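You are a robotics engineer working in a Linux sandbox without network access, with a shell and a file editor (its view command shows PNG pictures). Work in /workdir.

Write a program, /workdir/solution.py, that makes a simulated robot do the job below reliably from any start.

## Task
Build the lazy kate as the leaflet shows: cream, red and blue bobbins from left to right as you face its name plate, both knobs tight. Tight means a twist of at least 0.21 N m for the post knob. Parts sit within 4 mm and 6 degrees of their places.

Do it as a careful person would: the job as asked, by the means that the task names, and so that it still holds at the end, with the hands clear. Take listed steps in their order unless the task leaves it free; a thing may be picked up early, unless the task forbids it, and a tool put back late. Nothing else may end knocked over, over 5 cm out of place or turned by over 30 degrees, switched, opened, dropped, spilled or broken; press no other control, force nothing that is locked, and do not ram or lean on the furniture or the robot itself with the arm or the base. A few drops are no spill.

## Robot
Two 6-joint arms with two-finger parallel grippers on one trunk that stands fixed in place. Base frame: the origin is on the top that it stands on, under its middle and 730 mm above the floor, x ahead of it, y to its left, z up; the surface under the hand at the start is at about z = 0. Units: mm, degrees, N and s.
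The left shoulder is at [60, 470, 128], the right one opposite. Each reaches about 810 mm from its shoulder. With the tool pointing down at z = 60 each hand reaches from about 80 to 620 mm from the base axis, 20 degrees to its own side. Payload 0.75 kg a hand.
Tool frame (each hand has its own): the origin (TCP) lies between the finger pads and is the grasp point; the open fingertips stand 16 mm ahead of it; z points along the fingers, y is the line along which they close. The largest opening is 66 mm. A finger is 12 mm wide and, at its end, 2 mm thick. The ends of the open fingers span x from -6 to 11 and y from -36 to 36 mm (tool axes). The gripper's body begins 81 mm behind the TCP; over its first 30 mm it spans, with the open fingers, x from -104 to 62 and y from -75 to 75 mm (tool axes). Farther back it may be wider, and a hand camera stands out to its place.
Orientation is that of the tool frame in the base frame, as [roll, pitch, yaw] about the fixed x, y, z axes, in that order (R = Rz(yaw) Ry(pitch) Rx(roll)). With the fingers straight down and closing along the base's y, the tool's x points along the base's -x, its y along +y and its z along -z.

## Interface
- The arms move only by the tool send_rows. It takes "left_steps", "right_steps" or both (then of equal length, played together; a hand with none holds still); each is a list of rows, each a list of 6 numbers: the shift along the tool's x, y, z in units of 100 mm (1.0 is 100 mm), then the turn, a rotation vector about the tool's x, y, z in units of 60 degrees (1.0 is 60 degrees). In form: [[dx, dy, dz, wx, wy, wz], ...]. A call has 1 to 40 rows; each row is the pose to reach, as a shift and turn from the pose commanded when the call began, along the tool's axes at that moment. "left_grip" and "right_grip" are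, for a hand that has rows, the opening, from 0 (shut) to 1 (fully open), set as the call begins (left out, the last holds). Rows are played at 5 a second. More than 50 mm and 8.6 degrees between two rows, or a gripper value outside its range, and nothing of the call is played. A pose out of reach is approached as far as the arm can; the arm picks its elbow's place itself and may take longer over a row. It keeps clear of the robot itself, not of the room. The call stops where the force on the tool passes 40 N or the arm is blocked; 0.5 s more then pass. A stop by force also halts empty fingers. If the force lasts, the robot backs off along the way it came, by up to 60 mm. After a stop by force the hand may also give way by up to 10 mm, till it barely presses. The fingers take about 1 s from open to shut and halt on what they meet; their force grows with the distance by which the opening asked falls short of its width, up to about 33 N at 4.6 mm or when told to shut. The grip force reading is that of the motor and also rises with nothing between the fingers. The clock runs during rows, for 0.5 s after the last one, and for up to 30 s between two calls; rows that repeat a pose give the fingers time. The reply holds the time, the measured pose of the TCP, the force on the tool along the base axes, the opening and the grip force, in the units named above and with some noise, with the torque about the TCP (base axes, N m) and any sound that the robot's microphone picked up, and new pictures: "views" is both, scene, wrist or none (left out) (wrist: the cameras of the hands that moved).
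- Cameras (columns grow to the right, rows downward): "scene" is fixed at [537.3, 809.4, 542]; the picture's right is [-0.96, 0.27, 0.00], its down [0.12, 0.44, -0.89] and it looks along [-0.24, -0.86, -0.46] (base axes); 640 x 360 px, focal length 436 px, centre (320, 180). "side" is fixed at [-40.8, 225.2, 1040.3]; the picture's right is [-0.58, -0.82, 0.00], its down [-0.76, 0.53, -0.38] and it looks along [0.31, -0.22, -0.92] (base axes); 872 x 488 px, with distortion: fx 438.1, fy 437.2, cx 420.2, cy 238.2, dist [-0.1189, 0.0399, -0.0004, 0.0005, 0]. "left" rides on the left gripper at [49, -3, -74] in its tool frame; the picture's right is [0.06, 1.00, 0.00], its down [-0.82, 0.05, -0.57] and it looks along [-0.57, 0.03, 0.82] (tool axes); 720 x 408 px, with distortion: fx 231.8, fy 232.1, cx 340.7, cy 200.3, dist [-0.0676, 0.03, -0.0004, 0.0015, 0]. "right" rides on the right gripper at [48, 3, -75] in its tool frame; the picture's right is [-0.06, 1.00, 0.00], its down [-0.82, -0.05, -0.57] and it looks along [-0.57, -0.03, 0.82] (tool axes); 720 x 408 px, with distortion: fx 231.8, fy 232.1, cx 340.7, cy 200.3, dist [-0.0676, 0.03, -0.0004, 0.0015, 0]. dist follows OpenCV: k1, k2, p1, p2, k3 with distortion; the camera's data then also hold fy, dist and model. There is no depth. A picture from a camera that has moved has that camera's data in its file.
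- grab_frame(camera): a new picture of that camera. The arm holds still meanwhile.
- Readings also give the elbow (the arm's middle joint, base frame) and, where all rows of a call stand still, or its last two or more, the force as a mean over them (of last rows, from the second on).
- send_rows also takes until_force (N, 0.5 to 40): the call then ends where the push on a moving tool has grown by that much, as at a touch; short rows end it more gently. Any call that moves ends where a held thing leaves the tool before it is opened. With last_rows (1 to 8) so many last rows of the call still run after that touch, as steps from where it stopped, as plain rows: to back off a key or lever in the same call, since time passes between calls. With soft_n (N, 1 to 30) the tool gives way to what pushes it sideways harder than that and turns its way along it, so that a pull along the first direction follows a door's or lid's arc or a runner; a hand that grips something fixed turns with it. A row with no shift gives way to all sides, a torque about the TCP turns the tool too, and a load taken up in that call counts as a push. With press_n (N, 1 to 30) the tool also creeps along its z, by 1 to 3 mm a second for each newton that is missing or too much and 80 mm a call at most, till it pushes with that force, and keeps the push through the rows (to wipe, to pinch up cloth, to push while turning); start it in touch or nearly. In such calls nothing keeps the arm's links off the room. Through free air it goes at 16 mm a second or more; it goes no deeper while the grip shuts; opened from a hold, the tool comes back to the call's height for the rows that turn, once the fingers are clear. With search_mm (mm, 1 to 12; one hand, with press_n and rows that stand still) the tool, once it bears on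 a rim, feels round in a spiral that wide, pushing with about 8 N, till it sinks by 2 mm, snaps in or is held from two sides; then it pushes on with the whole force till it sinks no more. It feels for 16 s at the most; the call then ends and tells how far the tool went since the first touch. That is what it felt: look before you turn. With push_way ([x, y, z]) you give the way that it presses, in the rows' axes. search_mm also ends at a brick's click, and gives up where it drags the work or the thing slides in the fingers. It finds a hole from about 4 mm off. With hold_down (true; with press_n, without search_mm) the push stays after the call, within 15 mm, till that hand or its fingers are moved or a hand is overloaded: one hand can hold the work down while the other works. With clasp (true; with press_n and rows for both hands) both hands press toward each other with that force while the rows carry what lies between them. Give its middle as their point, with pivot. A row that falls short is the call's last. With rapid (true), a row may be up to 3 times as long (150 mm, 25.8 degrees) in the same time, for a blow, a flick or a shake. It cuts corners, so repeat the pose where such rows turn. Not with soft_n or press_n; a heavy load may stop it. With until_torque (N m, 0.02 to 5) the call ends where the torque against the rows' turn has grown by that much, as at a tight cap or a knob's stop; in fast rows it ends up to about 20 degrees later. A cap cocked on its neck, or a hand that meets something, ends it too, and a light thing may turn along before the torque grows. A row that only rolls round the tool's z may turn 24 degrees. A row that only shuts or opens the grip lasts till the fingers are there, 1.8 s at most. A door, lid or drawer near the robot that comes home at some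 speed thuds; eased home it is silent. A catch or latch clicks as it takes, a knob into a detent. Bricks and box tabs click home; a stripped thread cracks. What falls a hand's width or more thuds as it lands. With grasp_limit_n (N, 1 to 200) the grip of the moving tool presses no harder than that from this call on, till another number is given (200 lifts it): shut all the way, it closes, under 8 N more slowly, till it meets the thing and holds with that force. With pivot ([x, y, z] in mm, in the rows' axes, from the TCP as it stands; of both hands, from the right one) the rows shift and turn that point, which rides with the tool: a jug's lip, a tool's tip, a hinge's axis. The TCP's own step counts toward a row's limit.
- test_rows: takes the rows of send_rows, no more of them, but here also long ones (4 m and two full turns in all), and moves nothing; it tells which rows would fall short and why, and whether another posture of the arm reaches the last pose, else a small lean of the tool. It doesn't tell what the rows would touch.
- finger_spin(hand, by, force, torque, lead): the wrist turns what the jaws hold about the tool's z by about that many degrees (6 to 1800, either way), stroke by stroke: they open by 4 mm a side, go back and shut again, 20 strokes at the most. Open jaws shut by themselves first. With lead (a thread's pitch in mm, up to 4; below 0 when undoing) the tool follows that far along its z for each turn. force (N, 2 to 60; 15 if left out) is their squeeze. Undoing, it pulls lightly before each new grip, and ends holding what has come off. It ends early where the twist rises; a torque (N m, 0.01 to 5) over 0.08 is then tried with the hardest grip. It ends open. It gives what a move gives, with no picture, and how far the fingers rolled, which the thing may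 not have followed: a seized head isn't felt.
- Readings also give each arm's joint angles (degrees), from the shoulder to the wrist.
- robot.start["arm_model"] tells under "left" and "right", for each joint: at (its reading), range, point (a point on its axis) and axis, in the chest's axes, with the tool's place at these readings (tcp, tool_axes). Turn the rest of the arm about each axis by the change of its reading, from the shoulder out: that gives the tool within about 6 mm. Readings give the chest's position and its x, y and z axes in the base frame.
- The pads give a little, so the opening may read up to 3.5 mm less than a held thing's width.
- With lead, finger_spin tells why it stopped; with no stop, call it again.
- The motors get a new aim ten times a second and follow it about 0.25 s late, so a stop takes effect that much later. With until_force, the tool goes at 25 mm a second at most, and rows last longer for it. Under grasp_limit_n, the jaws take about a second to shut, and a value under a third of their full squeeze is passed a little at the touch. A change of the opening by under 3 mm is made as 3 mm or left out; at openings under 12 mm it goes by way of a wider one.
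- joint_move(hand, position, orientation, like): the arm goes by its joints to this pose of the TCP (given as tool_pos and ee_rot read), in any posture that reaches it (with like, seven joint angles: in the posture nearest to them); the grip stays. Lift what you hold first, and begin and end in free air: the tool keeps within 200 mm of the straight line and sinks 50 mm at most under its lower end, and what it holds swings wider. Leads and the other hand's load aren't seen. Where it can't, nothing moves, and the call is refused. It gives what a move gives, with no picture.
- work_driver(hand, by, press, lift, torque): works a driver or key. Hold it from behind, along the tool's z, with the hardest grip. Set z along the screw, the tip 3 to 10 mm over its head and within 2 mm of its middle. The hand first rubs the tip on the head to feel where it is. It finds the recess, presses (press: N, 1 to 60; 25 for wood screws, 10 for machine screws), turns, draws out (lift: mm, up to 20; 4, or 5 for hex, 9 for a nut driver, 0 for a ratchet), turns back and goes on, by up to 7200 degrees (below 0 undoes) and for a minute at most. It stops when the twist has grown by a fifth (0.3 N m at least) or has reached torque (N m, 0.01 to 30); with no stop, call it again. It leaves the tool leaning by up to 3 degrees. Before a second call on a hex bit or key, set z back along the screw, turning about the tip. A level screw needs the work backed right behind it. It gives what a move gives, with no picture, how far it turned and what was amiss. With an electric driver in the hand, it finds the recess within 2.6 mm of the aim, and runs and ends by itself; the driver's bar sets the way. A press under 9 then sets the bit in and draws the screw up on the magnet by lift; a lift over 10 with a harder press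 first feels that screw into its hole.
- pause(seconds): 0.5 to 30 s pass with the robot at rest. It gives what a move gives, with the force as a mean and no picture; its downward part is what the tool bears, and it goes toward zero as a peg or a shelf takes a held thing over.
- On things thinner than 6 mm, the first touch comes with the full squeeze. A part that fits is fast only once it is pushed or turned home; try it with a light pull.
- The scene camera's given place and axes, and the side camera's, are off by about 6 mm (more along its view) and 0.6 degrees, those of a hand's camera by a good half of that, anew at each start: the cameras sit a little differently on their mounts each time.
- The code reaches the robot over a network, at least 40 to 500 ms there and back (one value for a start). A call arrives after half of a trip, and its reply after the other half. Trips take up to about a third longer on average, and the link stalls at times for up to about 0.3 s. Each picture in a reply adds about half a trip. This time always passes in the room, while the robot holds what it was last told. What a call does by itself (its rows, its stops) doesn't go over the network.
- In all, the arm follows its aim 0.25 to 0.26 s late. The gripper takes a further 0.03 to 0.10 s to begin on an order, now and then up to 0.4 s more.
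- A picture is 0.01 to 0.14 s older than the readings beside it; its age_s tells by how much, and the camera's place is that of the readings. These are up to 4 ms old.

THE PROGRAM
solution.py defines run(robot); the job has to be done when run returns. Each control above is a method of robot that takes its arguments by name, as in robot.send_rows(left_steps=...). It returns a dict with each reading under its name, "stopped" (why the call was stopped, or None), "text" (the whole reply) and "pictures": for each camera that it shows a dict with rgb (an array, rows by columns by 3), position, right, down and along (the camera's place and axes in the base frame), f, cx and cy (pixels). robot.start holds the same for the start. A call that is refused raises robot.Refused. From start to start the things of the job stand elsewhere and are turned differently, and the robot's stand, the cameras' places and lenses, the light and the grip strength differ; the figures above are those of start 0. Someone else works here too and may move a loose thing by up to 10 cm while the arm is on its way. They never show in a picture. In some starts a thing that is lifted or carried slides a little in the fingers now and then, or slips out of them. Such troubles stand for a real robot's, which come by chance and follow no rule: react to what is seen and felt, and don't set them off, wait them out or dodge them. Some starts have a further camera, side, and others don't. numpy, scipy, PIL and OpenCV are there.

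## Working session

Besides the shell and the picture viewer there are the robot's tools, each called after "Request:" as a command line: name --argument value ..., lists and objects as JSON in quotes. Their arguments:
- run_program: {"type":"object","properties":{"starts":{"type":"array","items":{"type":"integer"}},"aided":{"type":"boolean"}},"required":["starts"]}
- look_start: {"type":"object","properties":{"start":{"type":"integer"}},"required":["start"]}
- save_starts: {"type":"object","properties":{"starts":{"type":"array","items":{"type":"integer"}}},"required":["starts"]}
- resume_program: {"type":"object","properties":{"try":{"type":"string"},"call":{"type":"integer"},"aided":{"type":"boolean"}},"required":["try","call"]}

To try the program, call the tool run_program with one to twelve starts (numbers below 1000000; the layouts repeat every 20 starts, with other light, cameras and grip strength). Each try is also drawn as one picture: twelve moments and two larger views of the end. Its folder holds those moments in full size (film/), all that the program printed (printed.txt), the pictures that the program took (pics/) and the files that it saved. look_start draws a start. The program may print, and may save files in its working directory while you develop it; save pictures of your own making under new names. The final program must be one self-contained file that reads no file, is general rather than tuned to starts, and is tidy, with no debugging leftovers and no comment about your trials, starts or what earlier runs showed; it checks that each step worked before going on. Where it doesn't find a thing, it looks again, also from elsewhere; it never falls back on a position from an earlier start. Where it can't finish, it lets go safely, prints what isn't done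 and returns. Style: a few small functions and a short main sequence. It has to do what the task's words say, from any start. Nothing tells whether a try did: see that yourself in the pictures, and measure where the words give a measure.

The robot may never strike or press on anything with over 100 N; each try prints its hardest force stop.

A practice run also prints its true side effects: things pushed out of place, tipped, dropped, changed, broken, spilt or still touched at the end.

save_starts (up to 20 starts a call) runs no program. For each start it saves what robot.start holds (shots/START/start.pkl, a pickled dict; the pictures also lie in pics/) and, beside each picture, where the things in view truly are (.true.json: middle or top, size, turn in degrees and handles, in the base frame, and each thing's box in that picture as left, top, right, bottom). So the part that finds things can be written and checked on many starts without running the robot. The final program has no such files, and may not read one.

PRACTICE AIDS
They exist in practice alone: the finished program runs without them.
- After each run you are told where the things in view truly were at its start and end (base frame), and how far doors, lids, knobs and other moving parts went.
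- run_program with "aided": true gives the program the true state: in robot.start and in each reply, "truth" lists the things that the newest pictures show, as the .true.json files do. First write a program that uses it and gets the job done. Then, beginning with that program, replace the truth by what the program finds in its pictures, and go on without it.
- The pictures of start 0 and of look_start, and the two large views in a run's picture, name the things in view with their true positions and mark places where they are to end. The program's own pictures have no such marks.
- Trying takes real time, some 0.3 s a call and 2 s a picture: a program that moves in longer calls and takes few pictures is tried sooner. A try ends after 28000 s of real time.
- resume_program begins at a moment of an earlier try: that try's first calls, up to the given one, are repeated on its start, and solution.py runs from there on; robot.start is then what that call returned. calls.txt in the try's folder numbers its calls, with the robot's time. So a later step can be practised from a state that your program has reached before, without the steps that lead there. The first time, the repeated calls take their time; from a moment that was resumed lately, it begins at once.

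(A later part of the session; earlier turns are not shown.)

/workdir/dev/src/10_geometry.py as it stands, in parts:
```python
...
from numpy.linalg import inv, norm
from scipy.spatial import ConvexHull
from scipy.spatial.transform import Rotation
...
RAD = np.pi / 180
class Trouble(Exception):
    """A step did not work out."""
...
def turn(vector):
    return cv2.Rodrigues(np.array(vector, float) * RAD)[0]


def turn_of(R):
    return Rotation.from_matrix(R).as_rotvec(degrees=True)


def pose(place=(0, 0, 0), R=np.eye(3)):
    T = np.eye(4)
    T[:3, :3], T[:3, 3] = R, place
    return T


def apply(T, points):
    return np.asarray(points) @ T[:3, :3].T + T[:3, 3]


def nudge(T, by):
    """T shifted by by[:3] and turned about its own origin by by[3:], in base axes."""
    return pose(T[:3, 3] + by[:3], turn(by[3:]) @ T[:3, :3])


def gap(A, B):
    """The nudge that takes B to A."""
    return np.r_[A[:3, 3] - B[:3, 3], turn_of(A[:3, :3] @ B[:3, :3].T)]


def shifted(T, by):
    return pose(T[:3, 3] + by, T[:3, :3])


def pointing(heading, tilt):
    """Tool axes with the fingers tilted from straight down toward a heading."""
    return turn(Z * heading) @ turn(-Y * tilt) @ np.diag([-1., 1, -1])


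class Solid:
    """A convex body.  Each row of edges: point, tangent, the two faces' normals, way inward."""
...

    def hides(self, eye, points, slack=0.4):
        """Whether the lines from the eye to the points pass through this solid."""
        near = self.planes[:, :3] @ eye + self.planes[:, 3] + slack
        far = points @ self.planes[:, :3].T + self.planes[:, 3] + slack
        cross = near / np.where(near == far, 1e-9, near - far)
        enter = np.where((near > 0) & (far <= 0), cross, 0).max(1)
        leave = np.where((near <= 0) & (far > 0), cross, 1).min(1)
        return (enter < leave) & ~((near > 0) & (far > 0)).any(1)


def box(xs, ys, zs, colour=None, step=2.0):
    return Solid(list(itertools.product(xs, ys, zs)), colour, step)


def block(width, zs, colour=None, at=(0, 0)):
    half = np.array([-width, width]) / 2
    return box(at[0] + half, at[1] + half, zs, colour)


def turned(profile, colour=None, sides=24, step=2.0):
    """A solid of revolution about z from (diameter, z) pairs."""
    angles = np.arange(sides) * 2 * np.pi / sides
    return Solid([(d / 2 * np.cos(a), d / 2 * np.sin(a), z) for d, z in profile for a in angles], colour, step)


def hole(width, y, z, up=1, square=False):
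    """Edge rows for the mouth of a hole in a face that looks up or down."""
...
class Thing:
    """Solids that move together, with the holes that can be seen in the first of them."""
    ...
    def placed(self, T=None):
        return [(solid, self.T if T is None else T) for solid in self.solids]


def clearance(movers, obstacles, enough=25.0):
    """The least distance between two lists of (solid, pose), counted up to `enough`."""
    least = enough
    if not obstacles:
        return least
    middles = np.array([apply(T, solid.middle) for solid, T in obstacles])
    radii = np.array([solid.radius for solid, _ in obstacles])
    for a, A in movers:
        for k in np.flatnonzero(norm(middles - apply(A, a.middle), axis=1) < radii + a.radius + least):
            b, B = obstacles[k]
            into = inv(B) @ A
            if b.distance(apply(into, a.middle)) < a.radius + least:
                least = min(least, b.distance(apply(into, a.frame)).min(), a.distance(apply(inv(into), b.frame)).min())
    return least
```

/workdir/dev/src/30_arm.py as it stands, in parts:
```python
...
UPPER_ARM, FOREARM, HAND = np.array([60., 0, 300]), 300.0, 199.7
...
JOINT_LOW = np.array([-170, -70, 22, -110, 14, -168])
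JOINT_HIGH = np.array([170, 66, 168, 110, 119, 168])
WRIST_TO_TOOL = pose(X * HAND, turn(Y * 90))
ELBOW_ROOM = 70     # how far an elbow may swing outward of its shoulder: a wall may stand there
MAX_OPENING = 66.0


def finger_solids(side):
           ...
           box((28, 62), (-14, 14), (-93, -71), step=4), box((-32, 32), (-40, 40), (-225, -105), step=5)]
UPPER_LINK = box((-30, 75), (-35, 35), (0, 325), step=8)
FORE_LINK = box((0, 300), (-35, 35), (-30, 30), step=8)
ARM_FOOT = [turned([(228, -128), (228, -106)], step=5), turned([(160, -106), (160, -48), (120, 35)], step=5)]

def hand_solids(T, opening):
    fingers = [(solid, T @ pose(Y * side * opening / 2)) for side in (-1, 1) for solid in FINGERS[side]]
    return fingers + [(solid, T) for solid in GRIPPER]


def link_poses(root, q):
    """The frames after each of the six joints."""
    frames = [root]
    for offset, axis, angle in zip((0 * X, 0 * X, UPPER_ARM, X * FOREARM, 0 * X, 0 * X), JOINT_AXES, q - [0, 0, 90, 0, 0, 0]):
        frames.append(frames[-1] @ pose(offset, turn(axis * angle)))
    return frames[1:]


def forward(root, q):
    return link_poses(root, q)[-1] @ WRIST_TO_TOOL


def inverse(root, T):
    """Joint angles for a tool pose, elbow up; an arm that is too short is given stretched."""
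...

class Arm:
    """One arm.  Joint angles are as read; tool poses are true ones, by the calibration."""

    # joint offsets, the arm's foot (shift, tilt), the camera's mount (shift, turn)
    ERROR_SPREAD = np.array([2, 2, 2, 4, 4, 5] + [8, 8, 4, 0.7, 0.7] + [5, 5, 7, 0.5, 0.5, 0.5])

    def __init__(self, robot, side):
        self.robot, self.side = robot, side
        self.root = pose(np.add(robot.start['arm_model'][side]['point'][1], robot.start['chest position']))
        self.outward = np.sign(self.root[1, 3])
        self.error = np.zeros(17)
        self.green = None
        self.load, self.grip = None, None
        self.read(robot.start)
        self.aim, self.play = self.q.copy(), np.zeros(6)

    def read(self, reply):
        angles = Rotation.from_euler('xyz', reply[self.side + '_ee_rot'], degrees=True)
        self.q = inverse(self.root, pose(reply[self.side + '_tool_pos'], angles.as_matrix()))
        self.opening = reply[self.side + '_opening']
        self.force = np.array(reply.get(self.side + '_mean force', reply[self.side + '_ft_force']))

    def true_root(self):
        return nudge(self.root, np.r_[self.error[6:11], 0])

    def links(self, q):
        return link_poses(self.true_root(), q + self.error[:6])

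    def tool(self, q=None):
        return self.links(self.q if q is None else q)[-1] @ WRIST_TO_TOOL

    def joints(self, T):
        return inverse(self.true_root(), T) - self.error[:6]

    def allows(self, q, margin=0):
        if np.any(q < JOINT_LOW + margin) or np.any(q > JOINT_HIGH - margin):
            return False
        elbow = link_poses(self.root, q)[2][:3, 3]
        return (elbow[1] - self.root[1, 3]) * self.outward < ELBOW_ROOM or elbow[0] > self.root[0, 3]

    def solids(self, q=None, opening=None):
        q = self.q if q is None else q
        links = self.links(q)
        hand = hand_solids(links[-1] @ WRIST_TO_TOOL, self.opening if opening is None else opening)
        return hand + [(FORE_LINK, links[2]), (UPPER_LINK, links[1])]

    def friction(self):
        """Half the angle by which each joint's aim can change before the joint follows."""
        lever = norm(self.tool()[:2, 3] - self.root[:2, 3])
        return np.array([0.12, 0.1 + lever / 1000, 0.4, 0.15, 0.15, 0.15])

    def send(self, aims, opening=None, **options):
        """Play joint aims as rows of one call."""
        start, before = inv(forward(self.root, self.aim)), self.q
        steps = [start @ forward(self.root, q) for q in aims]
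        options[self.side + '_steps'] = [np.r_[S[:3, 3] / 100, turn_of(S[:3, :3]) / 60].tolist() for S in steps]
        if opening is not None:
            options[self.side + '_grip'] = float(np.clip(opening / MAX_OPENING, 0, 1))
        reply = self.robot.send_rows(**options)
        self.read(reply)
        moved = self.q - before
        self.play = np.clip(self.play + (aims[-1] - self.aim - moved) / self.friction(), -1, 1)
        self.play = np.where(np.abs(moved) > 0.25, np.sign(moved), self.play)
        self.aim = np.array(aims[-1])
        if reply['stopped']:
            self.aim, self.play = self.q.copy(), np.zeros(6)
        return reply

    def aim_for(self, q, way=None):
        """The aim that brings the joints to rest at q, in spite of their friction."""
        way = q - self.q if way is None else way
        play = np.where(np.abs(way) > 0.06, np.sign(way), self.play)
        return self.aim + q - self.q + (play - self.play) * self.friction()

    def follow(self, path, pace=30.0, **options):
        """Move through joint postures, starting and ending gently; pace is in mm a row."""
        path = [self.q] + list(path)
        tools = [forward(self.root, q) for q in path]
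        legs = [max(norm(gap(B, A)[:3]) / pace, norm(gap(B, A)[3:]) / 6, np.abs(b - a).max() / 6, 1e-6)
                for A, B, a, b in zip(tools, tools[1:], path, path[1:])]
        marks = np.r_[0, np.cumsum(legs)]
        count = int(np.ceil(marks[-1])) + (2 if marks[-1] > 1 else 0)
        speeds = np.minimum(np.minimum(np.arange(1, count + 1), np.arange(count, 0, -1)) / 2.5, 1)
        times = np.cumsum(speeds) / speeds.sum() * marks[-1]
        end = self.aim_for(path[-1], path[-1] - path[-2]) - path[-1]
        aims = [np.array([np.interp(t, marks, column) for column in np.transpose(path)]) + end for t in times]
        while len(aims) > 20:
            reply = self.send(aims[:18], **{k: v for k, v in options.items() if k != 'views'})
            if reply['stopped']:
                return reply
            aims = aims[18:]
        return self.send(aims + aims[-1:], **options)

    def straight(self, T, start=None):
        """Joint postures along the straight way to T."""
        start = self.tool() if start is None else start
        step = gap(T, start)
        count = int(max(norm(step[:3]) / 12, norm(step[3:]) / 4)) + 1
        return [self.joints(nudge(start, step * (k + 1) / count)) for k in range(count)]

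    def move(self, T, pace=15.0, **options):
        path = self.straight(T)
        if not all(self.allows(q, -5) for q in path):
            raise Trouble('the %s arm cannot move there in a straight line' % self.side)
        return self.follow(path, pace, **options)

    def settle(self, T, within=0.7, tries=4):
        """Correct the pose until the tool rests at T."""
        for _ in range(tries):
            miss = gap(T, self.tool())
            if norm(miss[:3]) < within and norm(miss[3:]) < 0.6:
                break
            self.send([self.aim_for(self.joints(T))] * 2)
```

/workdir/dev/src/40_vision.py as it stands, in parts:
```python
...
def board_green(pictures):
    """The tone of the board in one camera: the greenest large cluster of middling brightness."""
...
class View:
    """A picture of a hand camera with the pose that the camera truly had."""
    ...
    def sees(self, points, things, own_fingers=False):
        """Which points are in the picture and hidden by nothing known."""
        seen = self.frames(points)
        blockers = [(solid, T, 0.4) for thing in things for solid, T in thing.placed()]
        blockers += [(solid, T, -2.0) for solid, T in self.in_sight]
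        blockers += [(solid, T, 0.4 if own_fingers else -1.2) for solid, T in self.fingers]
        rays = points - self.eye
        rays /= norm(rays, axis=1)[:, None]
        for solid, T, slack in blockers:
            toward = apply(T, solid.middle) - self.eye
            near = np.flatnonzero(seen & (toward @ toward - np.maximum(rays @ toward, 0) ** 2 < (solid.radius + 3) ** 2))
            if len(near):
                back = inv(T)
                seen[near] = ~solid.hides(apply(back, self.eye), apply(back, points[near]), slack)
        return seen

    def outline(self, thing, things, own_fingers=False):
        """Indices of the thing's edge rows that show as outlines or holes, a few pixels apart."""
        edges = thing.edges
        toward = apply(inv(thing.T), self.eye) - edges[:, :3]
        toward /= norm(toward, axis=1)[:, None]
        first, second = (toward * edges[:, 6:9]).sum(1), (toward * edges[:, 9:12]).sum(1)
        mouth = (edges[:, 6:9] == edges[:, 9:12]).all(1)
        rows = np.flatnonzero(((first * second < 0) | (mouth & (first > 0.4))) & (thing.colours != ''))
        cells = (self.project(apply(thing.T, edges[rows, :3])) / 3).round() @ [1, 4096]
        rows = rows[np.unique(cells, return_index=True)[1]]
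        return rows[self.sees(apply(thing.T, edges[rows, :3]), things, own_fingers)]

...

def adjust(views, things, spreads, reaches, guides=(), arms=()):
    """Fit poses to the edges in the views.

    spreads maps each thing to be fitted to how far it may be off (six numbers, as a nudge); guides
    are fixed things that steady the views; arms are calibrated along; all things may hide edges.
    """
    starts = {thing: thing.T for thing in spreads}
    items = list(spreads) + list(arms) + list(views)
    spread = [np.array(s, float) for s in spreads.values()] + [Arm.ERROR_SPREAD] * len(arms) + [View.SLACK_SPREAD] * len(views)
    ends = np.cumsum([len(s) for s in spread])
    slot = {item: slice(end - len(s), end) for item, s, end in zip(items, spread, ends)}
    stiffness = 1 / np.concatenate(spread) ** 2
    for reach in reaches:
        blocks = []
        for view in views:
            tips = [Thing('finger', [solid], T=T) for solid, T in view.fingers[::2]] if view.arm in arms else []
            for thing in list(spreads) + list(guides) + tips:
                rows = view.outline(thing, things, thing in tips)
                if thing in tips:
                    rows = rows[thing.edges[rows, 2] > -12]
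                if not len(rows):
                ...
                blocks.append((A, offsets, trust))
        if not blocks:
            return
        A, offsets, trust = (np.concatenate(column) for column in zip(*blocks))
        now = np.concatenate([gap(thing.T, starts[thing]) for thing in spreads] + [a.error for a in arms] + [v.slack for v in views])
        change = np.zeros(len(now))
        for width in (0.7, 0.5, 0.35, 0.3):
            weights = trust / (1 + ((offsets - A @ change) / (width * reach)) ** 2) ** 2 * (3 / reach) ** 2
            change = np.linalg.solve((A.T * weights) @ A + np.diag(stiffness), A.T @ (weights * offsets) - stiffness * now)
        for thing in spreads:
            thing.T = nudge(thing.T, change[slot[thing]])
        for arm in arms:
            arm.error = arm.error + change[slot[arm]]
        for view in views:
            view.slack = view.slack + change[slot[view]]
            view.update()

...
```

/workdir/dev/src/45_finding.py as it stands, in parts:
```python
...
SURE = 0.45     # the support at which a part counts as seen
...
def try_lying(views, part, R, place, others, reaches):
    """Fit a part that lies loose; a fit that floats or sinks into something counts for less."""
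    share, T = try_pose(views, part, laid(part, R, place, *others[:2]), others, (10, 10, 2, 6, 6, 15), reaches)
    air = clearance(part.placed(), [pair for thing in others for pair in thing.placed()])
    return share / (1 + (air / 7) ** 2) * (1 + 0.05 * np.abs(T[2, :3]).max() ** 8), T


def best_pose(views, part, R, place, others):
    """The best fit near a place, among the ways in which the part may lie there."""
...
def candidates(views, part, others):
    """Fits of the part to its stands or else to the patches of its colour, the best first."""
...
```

```bash
cd /workdir/dev; python3 - <<'EOF'
s = open('src/10_geometry.py').read()
s = s.replace("from scipy.spatial import ConvexHull", "from scipy.linalg import block_diag\nfrom scipy.spatial import ConvexHull")
a = s.index("def clearance")
s = s[:a] + '''def solids_of(things):
    return [pair for thing in things for pair in thing.placed()]


class Obstacles:
    """A list of (solid, pose), made ready for many questions."""

    def __init__(self, placed):
        self.placed = [(solid, inv(T), apply(T, solid.frame)) for solid, T in placed]
        self.low = np.array([frame.min(0) for _, _, frame in self.placed]).reshape(-1, 3)
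        self.high = np.array([frame.max(0) for _, _, frame in self.placed]).reshape(-1, 3)

    def clearance(self, movers, enough=15.0):
        """The least distance from these (solid, pose) pairs, counted up to `enough`."""
        least = enough
        for a, A in movers:
            corners = apply(A, a.corners)
            apart = np.maximum(self.low - corners.max(0), corners.min(0) - self.high).max(1)
            for k in np.flatnonzero(apart < max(least, 0)):
                b, back, frame = self.placed[k]
                distance = min(b.distance(apply(back @ A, a.frame)).min(), a.distance(apply(inv(A), frame)).min())
                least = min(least, max(distance, apart[k]) if apart[k] > 0 else distance)
        return least


def hidden(eye, points, placed, slack=0.4):
    """Which points lie behind one of the (solid, pose) pairs."""
    covered = np.zeros(len(points), bool)
    rays = (points - eye) / norm(points - eye, axis=1)[:, None]
    for solid, T in placed:
        toward = apply(T, solid.middle) - eye
        near = np.flatnonzero(~covered & (toward @ toward - np.maximum(rays @ toward, 0) ** 2 < (solid.radius + 3) ** 2))
        if len(near):
            back = inv(T)
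            covered[near] = solid.hides(apply(back, eye), apply(back, points[near]), slack)
    return covered


'''
s = s.replace("def hides(self, eye, points, slack=0.4):", "def hides(self, eye, points, slack):")
open('src/10_geometry.py', 'w').write(s)

s = open('src/40_vision.py').read()
a = s.index("        blockers = [(solid, T, 0.4)"); b = s.index("    def outline(")
s = s[:a] + '''        for placed, slack in ((self.fingers, 0.4 if own_fingers else -1.2), (self.in_sight, -2), (solids_of(things), 0.4)):
            seen[seen] = ~hidden(self.eye, points[seen], placed, slack)
        return seen

''' + s[b:]
s = s.replace("def adjust(views, things, spreads, reaches, guides=(), arms=()):", "def adjust(views, things, spreads, reaches, guides=(), arms=()):")
s = s.replace('''    spreads maps each thing to be fitted to how far it may be off (six numbers, as a nudge); guides
    are fixed things that steady the views; arms are calibrated along; all things may hide edges.
''', '''    spreads maps each thing to be fitted to how far it may be off (a nudge, or a matrix of six nudges);
    guides are fixed things that steady the views; arms are calibrated along; all things may hide edges.
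''')
s = s.replace("    stiffness = 1 / np.concatenate(spread) ** 2\n", "    stiffness = block_diag(*(np.diag(s ** -2) if s.ndim == 1 else inv(s @ s.T) for s in spread))\n")
s = s.replace("@ A + np.diag(stiffness), A.T @ (weights * offsets) - stiffness * now)", "@ A + stiffness, A.T @ (weights * offsets) - stiffness @ now)")
open('src/40_vision.py', 'w').write(s)

s = open('src/45_finding.py').read()
s = s.replace("clearance(part.placed(), [pair for thing in others for pair in thing.placed()])", "Obstacles(solids_of(others)).clearance(part.placed(), 25)")
open('src/45_finding.py', 'w').write(s)

s = open('src/30_arm.py').read()
s = s.replace("UPPER_LINK = box((-30, 75), (-35, 35), (0, 325), step=8)", "UPPER_LINK = box((-30, 75), (-35, 35), (100, 325), step=8)")
s = s.replace("MAX_OPENING = 66.0\n", "MAX_OPENING = 66.0\nCAMERA = np.array([48.5, 0, -74.5])\n")
s = s.replace("turned([(160, -106), (160, -48), (120, 35)], step=5)]", "turned([(160, -106), (160, -48), (130, 45)], step=5)]")
a = s.index("class Arm:")
s = s[:a] + '''class Arm:
    """One arm.  Joint angles are as read; tool poses are true ones, by the calibration."""

    # joint offsets, the arm's foot (shift, tilt), the camera's mount (shift, turn)
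    ERROR_SPREAD = np.array([2, 2, 2, 4, 4, 5] + [8, 8, 4, 0.7, 0.7] + [5, 5, 7, 0.5, 0.5, 0.5])

    def __init__(self, robot, side):
        self.robot, self.side = robot, side
        self.root = pose(np.add(robot.start['arm_model'][side]['point'][1], robot.start['chest position']))
        self.outward = np.sign(self.root[1, 3])
        self.error, self.green = np.zeros(17), None
        self.load, self.grip = None, None       # the part in the hand and its pose in the tool frame
        self.read(robot.start)
        self.aim = self.q.copy()                # what the joints were last told
        self.sag = np.zeros(6)                  # how far they rest from their aim, friction aside
        self.way = np.zeros(6)                  # which way each was last driven

    def read(self, reply):
        angles = Rotation.from_euler('xyz', reply[self.side + '_ee_rot'], degrees=True)
        self.q = inverse(self.root, pose(reply[self.side + '_tool_pos'], angles.as_matrix()))
        self.opening = reply[self.side + '_opening']
        if self.load:
            self.load.T = self.tool() @ self.grip

    def hold(self, part):
        self.load, self.grip = part, inv(self.tool()) @ part.T

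    def true_root(self):
        return nudge(self.root, np.r_[self.error[6:11], 0])

    def links(self, q):
        return link_poses(self.true_root(), q + self.error[:6])

    def tool(self, q=None):
        return self.links(self.q if q is None else q)[-1] @ WRIST_TO_TOOL

    def joints(self, T):
        return inverse(self.true_root(), T) - self.error[:6]

    def allows(self, q, margin=0):
        if np.any(q < JOINT_LOW + margin) or np.any(q > JOINT_HIGH - margin):
            return False
        forward_lean = (turn(Y * q[1]) @ UPPER_ARM)[0]
        return forward_lean > 0 or forward_lean * np.sin(q[0] * RAD) * self.outward < ELBOW_ROOM

    def solids(self, q=None, opening=None):
        links = self.links(self.q if q is None else q)
        hand = hand_solids(links[-1] @ WRIST_TO_TOOL, self.opening if opening is None else opening)
        return hand + [(FORE_LINK, links[2]), (UPPER_LINK, links[1])]

    def friction(self, q):
        """Half the angle by which each joint's aim can change before the joint follows."""
        lever = norm(self.tool(q)[:2, 3] - self.root[:2, 3])
        return np.array([0.1, 0.1 + lever / 1100, 0.3, 0.04, 0.04, 0.04])

    def send(self, aims, opening=None, **options):
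        """Play joint aims as the rows of one call."""
        start = inv(forward(self.root, self.aim))
        steps = [start @ forward(self.root, q) for q in aims]
        options[self.side + '_steps'] = [np.r_[S[:3, 3] / 100, turn_of(S[:3, :3]) / 60].tolist() for S in steps]
        if opening is not None:
            options[self.side + '_grip'] = float(np.clip(opening / MAX_OPENING, 0, 1))
        reply = self.robot.send_rows(**options)
        self.read(reply)
        self.aim = self.q.copy() if reply['stopped'] else np.array(aims[-1])
        if reply['stopped']:
            raise Trouble('the %s arm was stopped: %s' % (self.side, reply['stopped']))

    def set_opening(self, opening):
        self.send([self.aim] * (2 + int(abs(self.opening - opening) / 13)), opening)

    def follow(self, path, pace=35.0, touching=False, opening=None):
        """Move through joint postures, allowing for sag and friction; pace is in mm a row."""
        path, before = np.array([self.q, *path]), self.q
        last = path[-1] - path[max(len(path) - 4, 0)]
        self.way = np.where(np.abs(last) > 0.1, np.sign(last), self.way)
        lead = self.sag + self.way * self.friction(path[-1])
        aims = timed(self.root, np.vstack([self.aim, path[1:] + lead]), pace)
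        while len(aims) > 30:
            self.send(aims[:25], opening)
            aims = aims[25:]
        self.send(aims + aims[-1:], opening)
        if not touching:
            self.sag += (path[-1] - self.q) * (1 if np.abs(self.q - before).max() > 5 else 0.6)

    def straight(self, T):
        """Joint postures along the straight way to T."""
        start = self.tool()
        step = gap(T, start)
        count = int(max(norm(step[:3]) / 8, norm(step[3:]) / 3)) + 1
        return [self.joints(nudge(start, step * (k + 1) / count)) for k in range(count)]

    def move(self, T, pace=15.0, **options):
        path = self.straight(T)
        if not all(self.allows(q, -6) for q in path):
            raise Trouble('the %s arm cannot move there in a straight line' % self.side)
        self.follow(path, pace, **options)

    def settle(self, T, within=1.0, tries=3):
        """Correct the pose until the tool rests at T."""
        for _ in range(tries):
            miss = gap(T, self.tool())
            if norm(miss[:3]) < within and norm(miss[3:]) < 0.7:
                break
            self.move(T)


'''
s = s.replace("class Arm:", '''def timed(root, path, pace):
    """Rows along a path of joint postures that start and end gently."""
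    tools = [forward(root, q) for q in path]
    legs = [max(norm(gap(B, A)[:3]) / pace, norm(gap(B, A)[3:]) / 6.5, np.abs(b - a).max() / 7, 1e-6)
            for A, B, a, b in zip(tools, tools[1:], path, path[1:])]
    marks = np.r_[0, np.cumsum(legs)]
    count = int(np.ceil(marks[-1])) + (2 if marks[-1] > 1 else 0)
    speeds = np.minimum(np.minimum(np.arange(1, count + 1), np.arange(count, 0, -1)) / 2, 1)
    return [np.array([np.interp(t, marks, column) for column in path.T]) for t in np.cumsum(speeds) / speeds.sum() * marks[-1]]


class Arm:''')
open('src/30_arm.py', 'w').write(s)
EOF
cat > src/20_kit.py <<'EOF'
# ---------------------------------------------------------------- the kit

BOARD_TOP, BASE_TOP = 9.0, 42.0
ROD_HOLES, POST_HOLES = (72, 0, -72), (132, -132)      # from left to right, facing the name plate
STANDS = {'rod': [(60, y, 86) for y in (-225, -285, -345)], 'post': [(-110, y, 90.5) for y in (230, -230)]}
BASE_ON_BOARD = pose((-30, 0, 0))
UPRIGHT, ON_SIDE, UPSIDE_DOWN = np.eye(3), turn(Y * 90), turn(X * 180)


def make_board():
    solids = [box((-165, 165), (-440, 440), (8.4, BOARD_TOP), 'green', 5), box((-164, 164), (-439, 439), (-20, 8.5), step=5)]
    solids += [block(28, (BOARD_TOP, 37), 'wood', at) for at in STANDS['rod']]
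    solids += [block(34, (BOARD_TOP, 33), 'wood', at) for at in STANDS['post']]
    solids += [box((83, 107), (y - 5, y + 5), (BOARD_TOP, 15)) for y in (100, -100)]
    return Thing('board', solids)


def make_base():
    holes = [hole(8.4, y, BASE_TOP) for y in ROD_HOLES] + [hole(15, y, BASE_TOP, square=True) for y in POST_HOLES]
    return Thing('base', [box((-55, 55), (-155, 155), (17, BASE_TOP), 'wood')], holes)


def make_easel():
    """The leaflet's stand behind the board, in the board's frame."""
    leaflet = Solid([(x, y, z) for y in (-220, 220) for x, z in ((178, 66), (178, 88), (378, 352), (420, 352), (420, 66))], step=8)
    return Thing('easel', [leaflet] + [box((191, 420), (y - 14, y + 14), (0, 66), step=8) for y in (200, -200)])


def make_room():
    """The table top, the robot's trunk, and walls that may stand at the table's ends."""
    trunk = [turned([(125, 0), (125, 120)], step=8), turned([(70, 120), (70, 900)], step=12)]
    walls = [box((-400, 800), (side * 615, side * 700), (0, 900), step=100) for side in (-1, 1)]
    return Thing('room', [box((-100, 800), (-700, 700), (-50, 0), step=100)] + trunk + walls)


def grasp(tilt, height, pad, cost=0.0, heading=0):
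    """A tool pose in a part's frame: the point `pad` (tool x, z) lies on the part's axis at that height."""
    return pose(Z * height, pointing(heading, tilt)) @ pose((-pad[0], 0, -pad[1])), cost


def tip_grasps(tilts, height, heading=0):
    """Grasps with the very fingertips, for flat things."""
    return [grasp(tilt, height, (4 + np.clip(tilt / 10, -4, 4), 14.5), abs(tilt - 20) / 40, heading) for tilt in tilts]


class Part(Thing):
    """A loose part, with its origin in its middle and z along its holes or its length."""

    rests = (UPRIGHT,)          # ways in which it can lie
    leans = ()                  # further turns from these in which it may be found
    spins = range(0, 360, 15)   # turns about z that leave it alike
    reversible = True           # whether it is alike upside down
    drops = (0,)                # how far above its seat it may be let go
    width = seat = entry = 0.0  # where it is gripped; heights of its middle in place, and as it starts to go on

    def __init__(self, name, colour, solids, holes=()):
        super().__init__(name, solids, holes)
        self.colour, self.fitted, self.views = colour, False, []
        self.corners = np.vstack([solid.corners for solid in solids])

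    def straighten(self):
        """Choose among its alike poses the one with z, and then x, pointing most upward."""
        if self.reversible and self.T[2, 2] < 0:
            self.T = self.T @ pose(R=UPSIDE_DOWN)
        if len(self.spins) > 4:
            self.T = self.T @ pose(R=turn(Z * np.arctan2(self.T[2, 1], self.T[2, 0]) / RAD))

    def alike(self, T):
        flips = (UPRIGHT, UPSIDE_DOWN) if self.reversible else (UPRIGHT,)
        return [T @ pose(R=flip @ turn(Z * spin)) for flip in flips for spin in self.spins]


class Rod(Part):
    width, seat, entry, rests = 8.0, 93.0, 119.0, (ON_SIDE,)
    grasps = [grasp(tilt, 50, (4, depth), abs(tilt - 35) / 40 + (depth - 4) / 4) for tilt in (20, 35, 50, 65) for depth in (4, 15.5)]

    def __init__(self):
        super().__init__('rod', 'steel', [turned([(5, -77), (8, -75), (8, 75), (5, 77)], 'steel', 16)])


class Whorl(Part):
    width, seat, entry, drops = 35.5, 47.0, 175.0, (6, 20, 35, 50, 65)
    leans = (X * 25, X * -25, Y * 25, Y * -25)
    grasps = tip_grasps((-20, 0, 15, 30, 40, 48), -2)

    def __init__(self):
        super().__init__('whorl', 'brown', [turned([(35.5, -5), (35.5, 5)], 'brown')], [hole(10, 0, 5 * s, s) for s in (1, -1)])


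class Bobbin(Part):
    width, seat, entry, rests, drops = 55.0, 98.0, 216.0, (UPRIGHT, ON_SIDE), (0, 15, 30)
    grasps = [grasp(tilt, 22, (4, 6), abs(tilt - 40) / 40) for tilt in (15, 30, 45, 60, 72)]

    def __init__(self, colour):
        solids = [turned([(55.5, 43 * s), (55.5, 46 * s)], 'wood') for s in (1, -1)] + [turned([(52, -43), (52, 43)], colour)]
        super().__init__(colour + ' bobbin', colour, solids, [hole(10, 0, 46 * s, s) for s in (1, -1)])


class Post(Part):
    width, seat, entry, rests, leans = 22.0, 100.0, 121.5, (ON_SIDE,), (X * 180,)
    spins, reversible = (0, 90, 180, 270), False
    grasps = [grasp(tilt, 38, (4, depth), abs(tilt - 25) / 40 + (depth - 4) / 4) for tilt in (-20, 0, 15, 30, 45, 60) for depth in (4, 9)]

    def __init__(self):
        tenon = Solid([(x * w, y * w, z) for w, z in ((7.2, -58), (7.2, -77.5), (5.7, -79.5)) for x in (-1, 1) for y in (-1, 1)], 'wood')
        super().__init__('post', 'wood', [block(21.8, (-58, 52.5), 'wood'), tenon, turned([(8, 52.5), (8, 79.5)], 'steel', 16)])


class Rail(Part):
    width, seat, entry, spins = 26.0, 159.5, 186.5, (0, 180)
    leans = [Y * angle for angle in (-40, -20, 20, 40, 90)]
    grasps = tip_grasps((0, 10, 20, 30, 40), -3, 90)

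    def __init__(self):
        holes = [hole(10.2 if y in ROD_HOLES else 9.3, y, 7 * s, s) for y in ROD_HOLES + POST_HOLES for s in (1, -1)]
        super().__init__('rail', 'brown', [box((-13, 13), (-150, 150), (-7, 7), 'brown')], holes)


class Knob(Part):
    width, seat, entry, reversible = 27.0, 175.5, 188.5, False
    leans = [turn(Z * heading) @ X * tilt for tilt in (35, 90) for heading in range(0, 360, 60)] + [X * 180]
    grasps = [grasp(0, -5, (0, 16))]
    turning_grasps = [grasp(tilt, 3, (4, 9), abs(abs(tilt - 90) - 45) / 40) for tilt in (0, 20, 35, 45, 55, 125, 135, 145)]

    def __init__(self):
        solids = [turned([(27, -3), (27, 9)], 'black'), turned([(14.5, -9), (14.5, -3)], 'brass', 16)]
        super().__init__('knob', 'black', solids, [hole(13.5, 0, 9), hole(14.7, 0, -3, -1)])


EOF
cat > src/50_bench.py <<'EOF'
# ---------------------------------------------------------------- the bench

# Tool poses of the left hand (place, heading, tilt); the right hand's are their mirror images.
PARKED = (230, 400, 290), 0, 0
SURVEY = [((220, 440, 255), 60, -25), ((230, 130, 270), 50, -25), ((240, 110, 250), 90, -20), ((320, 200, 245), -10, 30),
          ((380, 170, 250), -20, -5), ((220, 130, 245), -90, -10), ((430, 390, 245), -100, -25), ((230, 450, 250), -90, 15)]


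def posture(arm, place, heading, tilt):
    return arm.joints(pose(np.multiply(place, (1, arm.outward, 1)), pointing(heading * arm.outward, tilt)))


def strain(q):
    """How awkward a posture is: 0 well inside the joints' ranges."""
    room = np.minimum(q - JOINT_LOW, JOINT_HIGH - q)
    return np.sum(np.maximum(1 - room / [30, 20, 25, 60, 18, 60], 0) ** 2) * 3 + abs(q[3]) / 150 + abs(q[5]) / 400


class Bench:
    """What is known of the table, and how the arms look and travel over it."""

    def __init__(self, robot):
        self.robot = robot
        self.arms = [Arm(robot, side) for side in ('left', 'right')]
        self.board, self.base, self.easel, self.room = make_board(), make_base(), make_easel(), make_room()
        self.parts, self.views = [], []

    def other(self, arm):
        return self.arms[1 - self.arms.index(arm)]

    def things(self, *without):
        return [self.board, self.base, self.easel, self.room] + [part for part in self.parts if part not in without]

    def robot_solids(self, arm):
        """The parts of the robot that stand in the way of this arm's hand."""
        return self.other(arm).solids() + [(solid, each.true_root()) for each in self.arms for solid in ARM_FOOT]

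    def obstacles(self, arm, *without):
        return solids_of(self.things(arm.load, *without)) + self.robot_solids(arm)

    def look(self, arm):
        picture = self.robot.grab_frame(camera=arm.side)['pictures'][arm.side]
        return View(arm, picture, self.robot_solids(arm) + arm.solids()[-2:])

    def route(self, arm, goal, opening):
        """Postures to pass through on a free way to the goal."""
        obstacles, ends = Obstacles(self.obstacles(arm)), (arm.q, goal)

        def room(q):
            load = arm.load.placed(arm.tool(q) @ arm.grip) if arm.load else []
            return obstacles.clearance(arm.solids(q, opening) + load, 20) if arm.allows(q, -7) else -99

        def free(a, b):
            steps = int(max(np.abs(b - a).max() / 4, norm(gap(arm.tool(a), arm.tool(b))[:3]) / 12)) + 2
            return all(room(q) > min(19, *(r - 1 + 0.15 * norm(arm.tool(q)[:3, 3] - p) for r, p in tight))
                       for q in np.linspace(a, b, steps))

        def ways_out(q):
            T = arm.tool(q)
            lifted = [arm.joints(shifted(T @ pose(-Z * back), Z * up)) for up in (35, 80, 140, 210) for back in (0, 50)]
            return [q] + [p for p in lifted + [q - [0, lean, 0, 0, 0, 0] for lean in (12, 25)] if free(q, p)]

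        tight = [(room(q), arm.tool(q)[:3, 3]) for q in ends]
        if free(*ends):
            return [goal]
        pairs = sorted(itertools.product(*map(ways_out, ends)), key=lambda pair: norm(np.subtract(pair, ends)))
        for between in ([], [posture(arm, *PARKED)], [posture(arm, (300, 200, 380), -30, 20)]):
            for first, last in pairs:
                stops = [first, *between, last]
                if all(free(a, b) for a, b in zip(stops, stops[1:])):
                    return stops + [goal]
        raise Trouble('no free way for the %s arm' % arm.side)

    def travel(self, arm, goal, opening=None):
        widest = arm.opening if opening is None else max(opening, arm.opening)
        for stop in self.route(arm, goal, widest):
            if np.abs(stop - arm.q).max() > 2:
                arm.follow(np.linspace(arm.q, stop, 9)[1:], opening=opening)
        if opening is not None and abs(arm.opening - opening) > 3:
            arm.set_opening(opening)

    def park(self, arm):
        self.travel(arm, posture(arm, *PARKED), MAX_OPENING)

    def viewpoints(self, arm, place, subject=(), keep_clear=(), unlike=(), slopes=(25, 45, 70)):
        """Postures from which the arm's camera sees a place, the best first.

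        Nearness counts, and a line of sight across those from the eyes in `unlike`.
        """
        ranked = []
        for reach, slope, heading in itertools.product((150, 190, 240, 310, 400), slopes, range(0, 360, 15)):
            ray, R = pointing(heading, 90 - slope)[:, 2], pointing(heading, 76 - slope)
            q = arm.joints(pose(place - ray * reach - R @ CAMERA, R))
            if arm.allows(q, 3):
                across = min((norm(np.cross(ray, place - eye)) / norm(place - eye) for eye in unlike), default=1)
                ranked.append((reach / 100 + strain(q) - 3 * min(across, 0.9), q, place - ray * reach))
        obstacles = Obstacles(self.obstacles(arm) + list(keep_clear))
        points = place + 7 * np.array([X, -X, Y, -Y, Z])
        screens = self.obstacles(arm, *subject)
        for _, q, eye in sorted(ranked, key=lambda entry: entry[0]):
            if not hidden(eye, points, screens).any() and obstacles.clearance(arm.solids(q, MAX_OPENING), 20) > 18:
                yield q

    def look_at(self, arm, place, **how):
        """Bring the camera to see a place; None where it cannot."""
        for q in itertools.islice(self.viewpoints(arm, place, **how), 3):
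            try:
                self.travel(arm, q, MAX_OPENING)
            except Trouble:
                continue
            return self.look(arm)

    def nearer_arm(self, place):
        return min(self.arms, key=lambda arm: norm(arm.root[:3, 3] - place))

    def survey(self):
        """Picture the whole table with both hands."""
        self.views = []
        for arm in self.arms:
            arm.follow(np.linspace(arm.q, posture(arm, *PARKED), 9)[1:], opening=MAX_OPENING)
        for arm in self.arms:
            shots = []
            for spot in SURVEY + [PARKED]:
                arm.follow(np.linspace(arm.q, posture(arm, *spot), 9)[1:])
                if spot is not PARKED:
                    shots.append((arm.q, self.robot.grab_frame(camera=arm.side)['pictures'][arm.side]))
            arm.green = board_green([picture for _, picture in shots])
            self.views += [View(arm, picture, self.robot_solids(arm) + arm.solids(q)[-2:], q) for q, picture in shots]

    def calibrate(self):
        for _ in range(2):
            self.survey()
            if calibrate(self.views, self.arms, self.board, self.base) > SURE:
                self.easel.T = self.board.T
                return
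        raise Trouble('the kit board and the base are not where the cameras can make them out')

    def closer_look(self, part):
        """Check a doubtful find from nearby, and tell how well it holds up."""
        place, arm, views = part.T[:3, 3], self.nearer_arm(part.T[:3, 3]), []
        self.park(self.other(arm))
        for _ in range(2):
            views += filter(None, [self.look_at(arm, place, subject=[part], unlike=[v.eye for v in views], slopes=(50, 70))])
        share, part.T = best_pose(views, part, level(part), place, self.things(part))
        part.views = views
        return share

    def find(self, part, views):
        """Search the views for a part, and add it to the known things."""
        self.parts = [each for each in self.parts if each is not part]
        fits = candidates(views, part, self.things())
        self.parts.append(part)
        for share, part.T in fits[:3]:
            part.views = views
            if share > SURE or (share > 0.2 and self.closer_look(part) > SURE):
                part.straighten()
                return True
        self.parts.remove(part)
        return False

    def find_again(self, part):
        """Look for a part that is no longer where it was: first round about there, then everywhere."""
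        place = np.r_[part.T[:2, 3], 30]
        arm, views = self.nearer_arm(place), []
        self.parts = [each for each in self.parts if each is not part]
        self.park(arm)


EOF
grep -n "def __init__(self, arm, picture" -A3 src/40_vision.py
```

```text
44:    def __init__(self, arm, picture, in_sight=()):
45-        self.arm, self.q, self.opening, self.in_sight = arm, arm.q, arm.opening, list(in_sight)
46-        self.rgb = picture['rgb']
47-        axes = Rotation.from_matrix(np.c_[picture['right'], picture['down'], picture['along']]).as_matrix()
```

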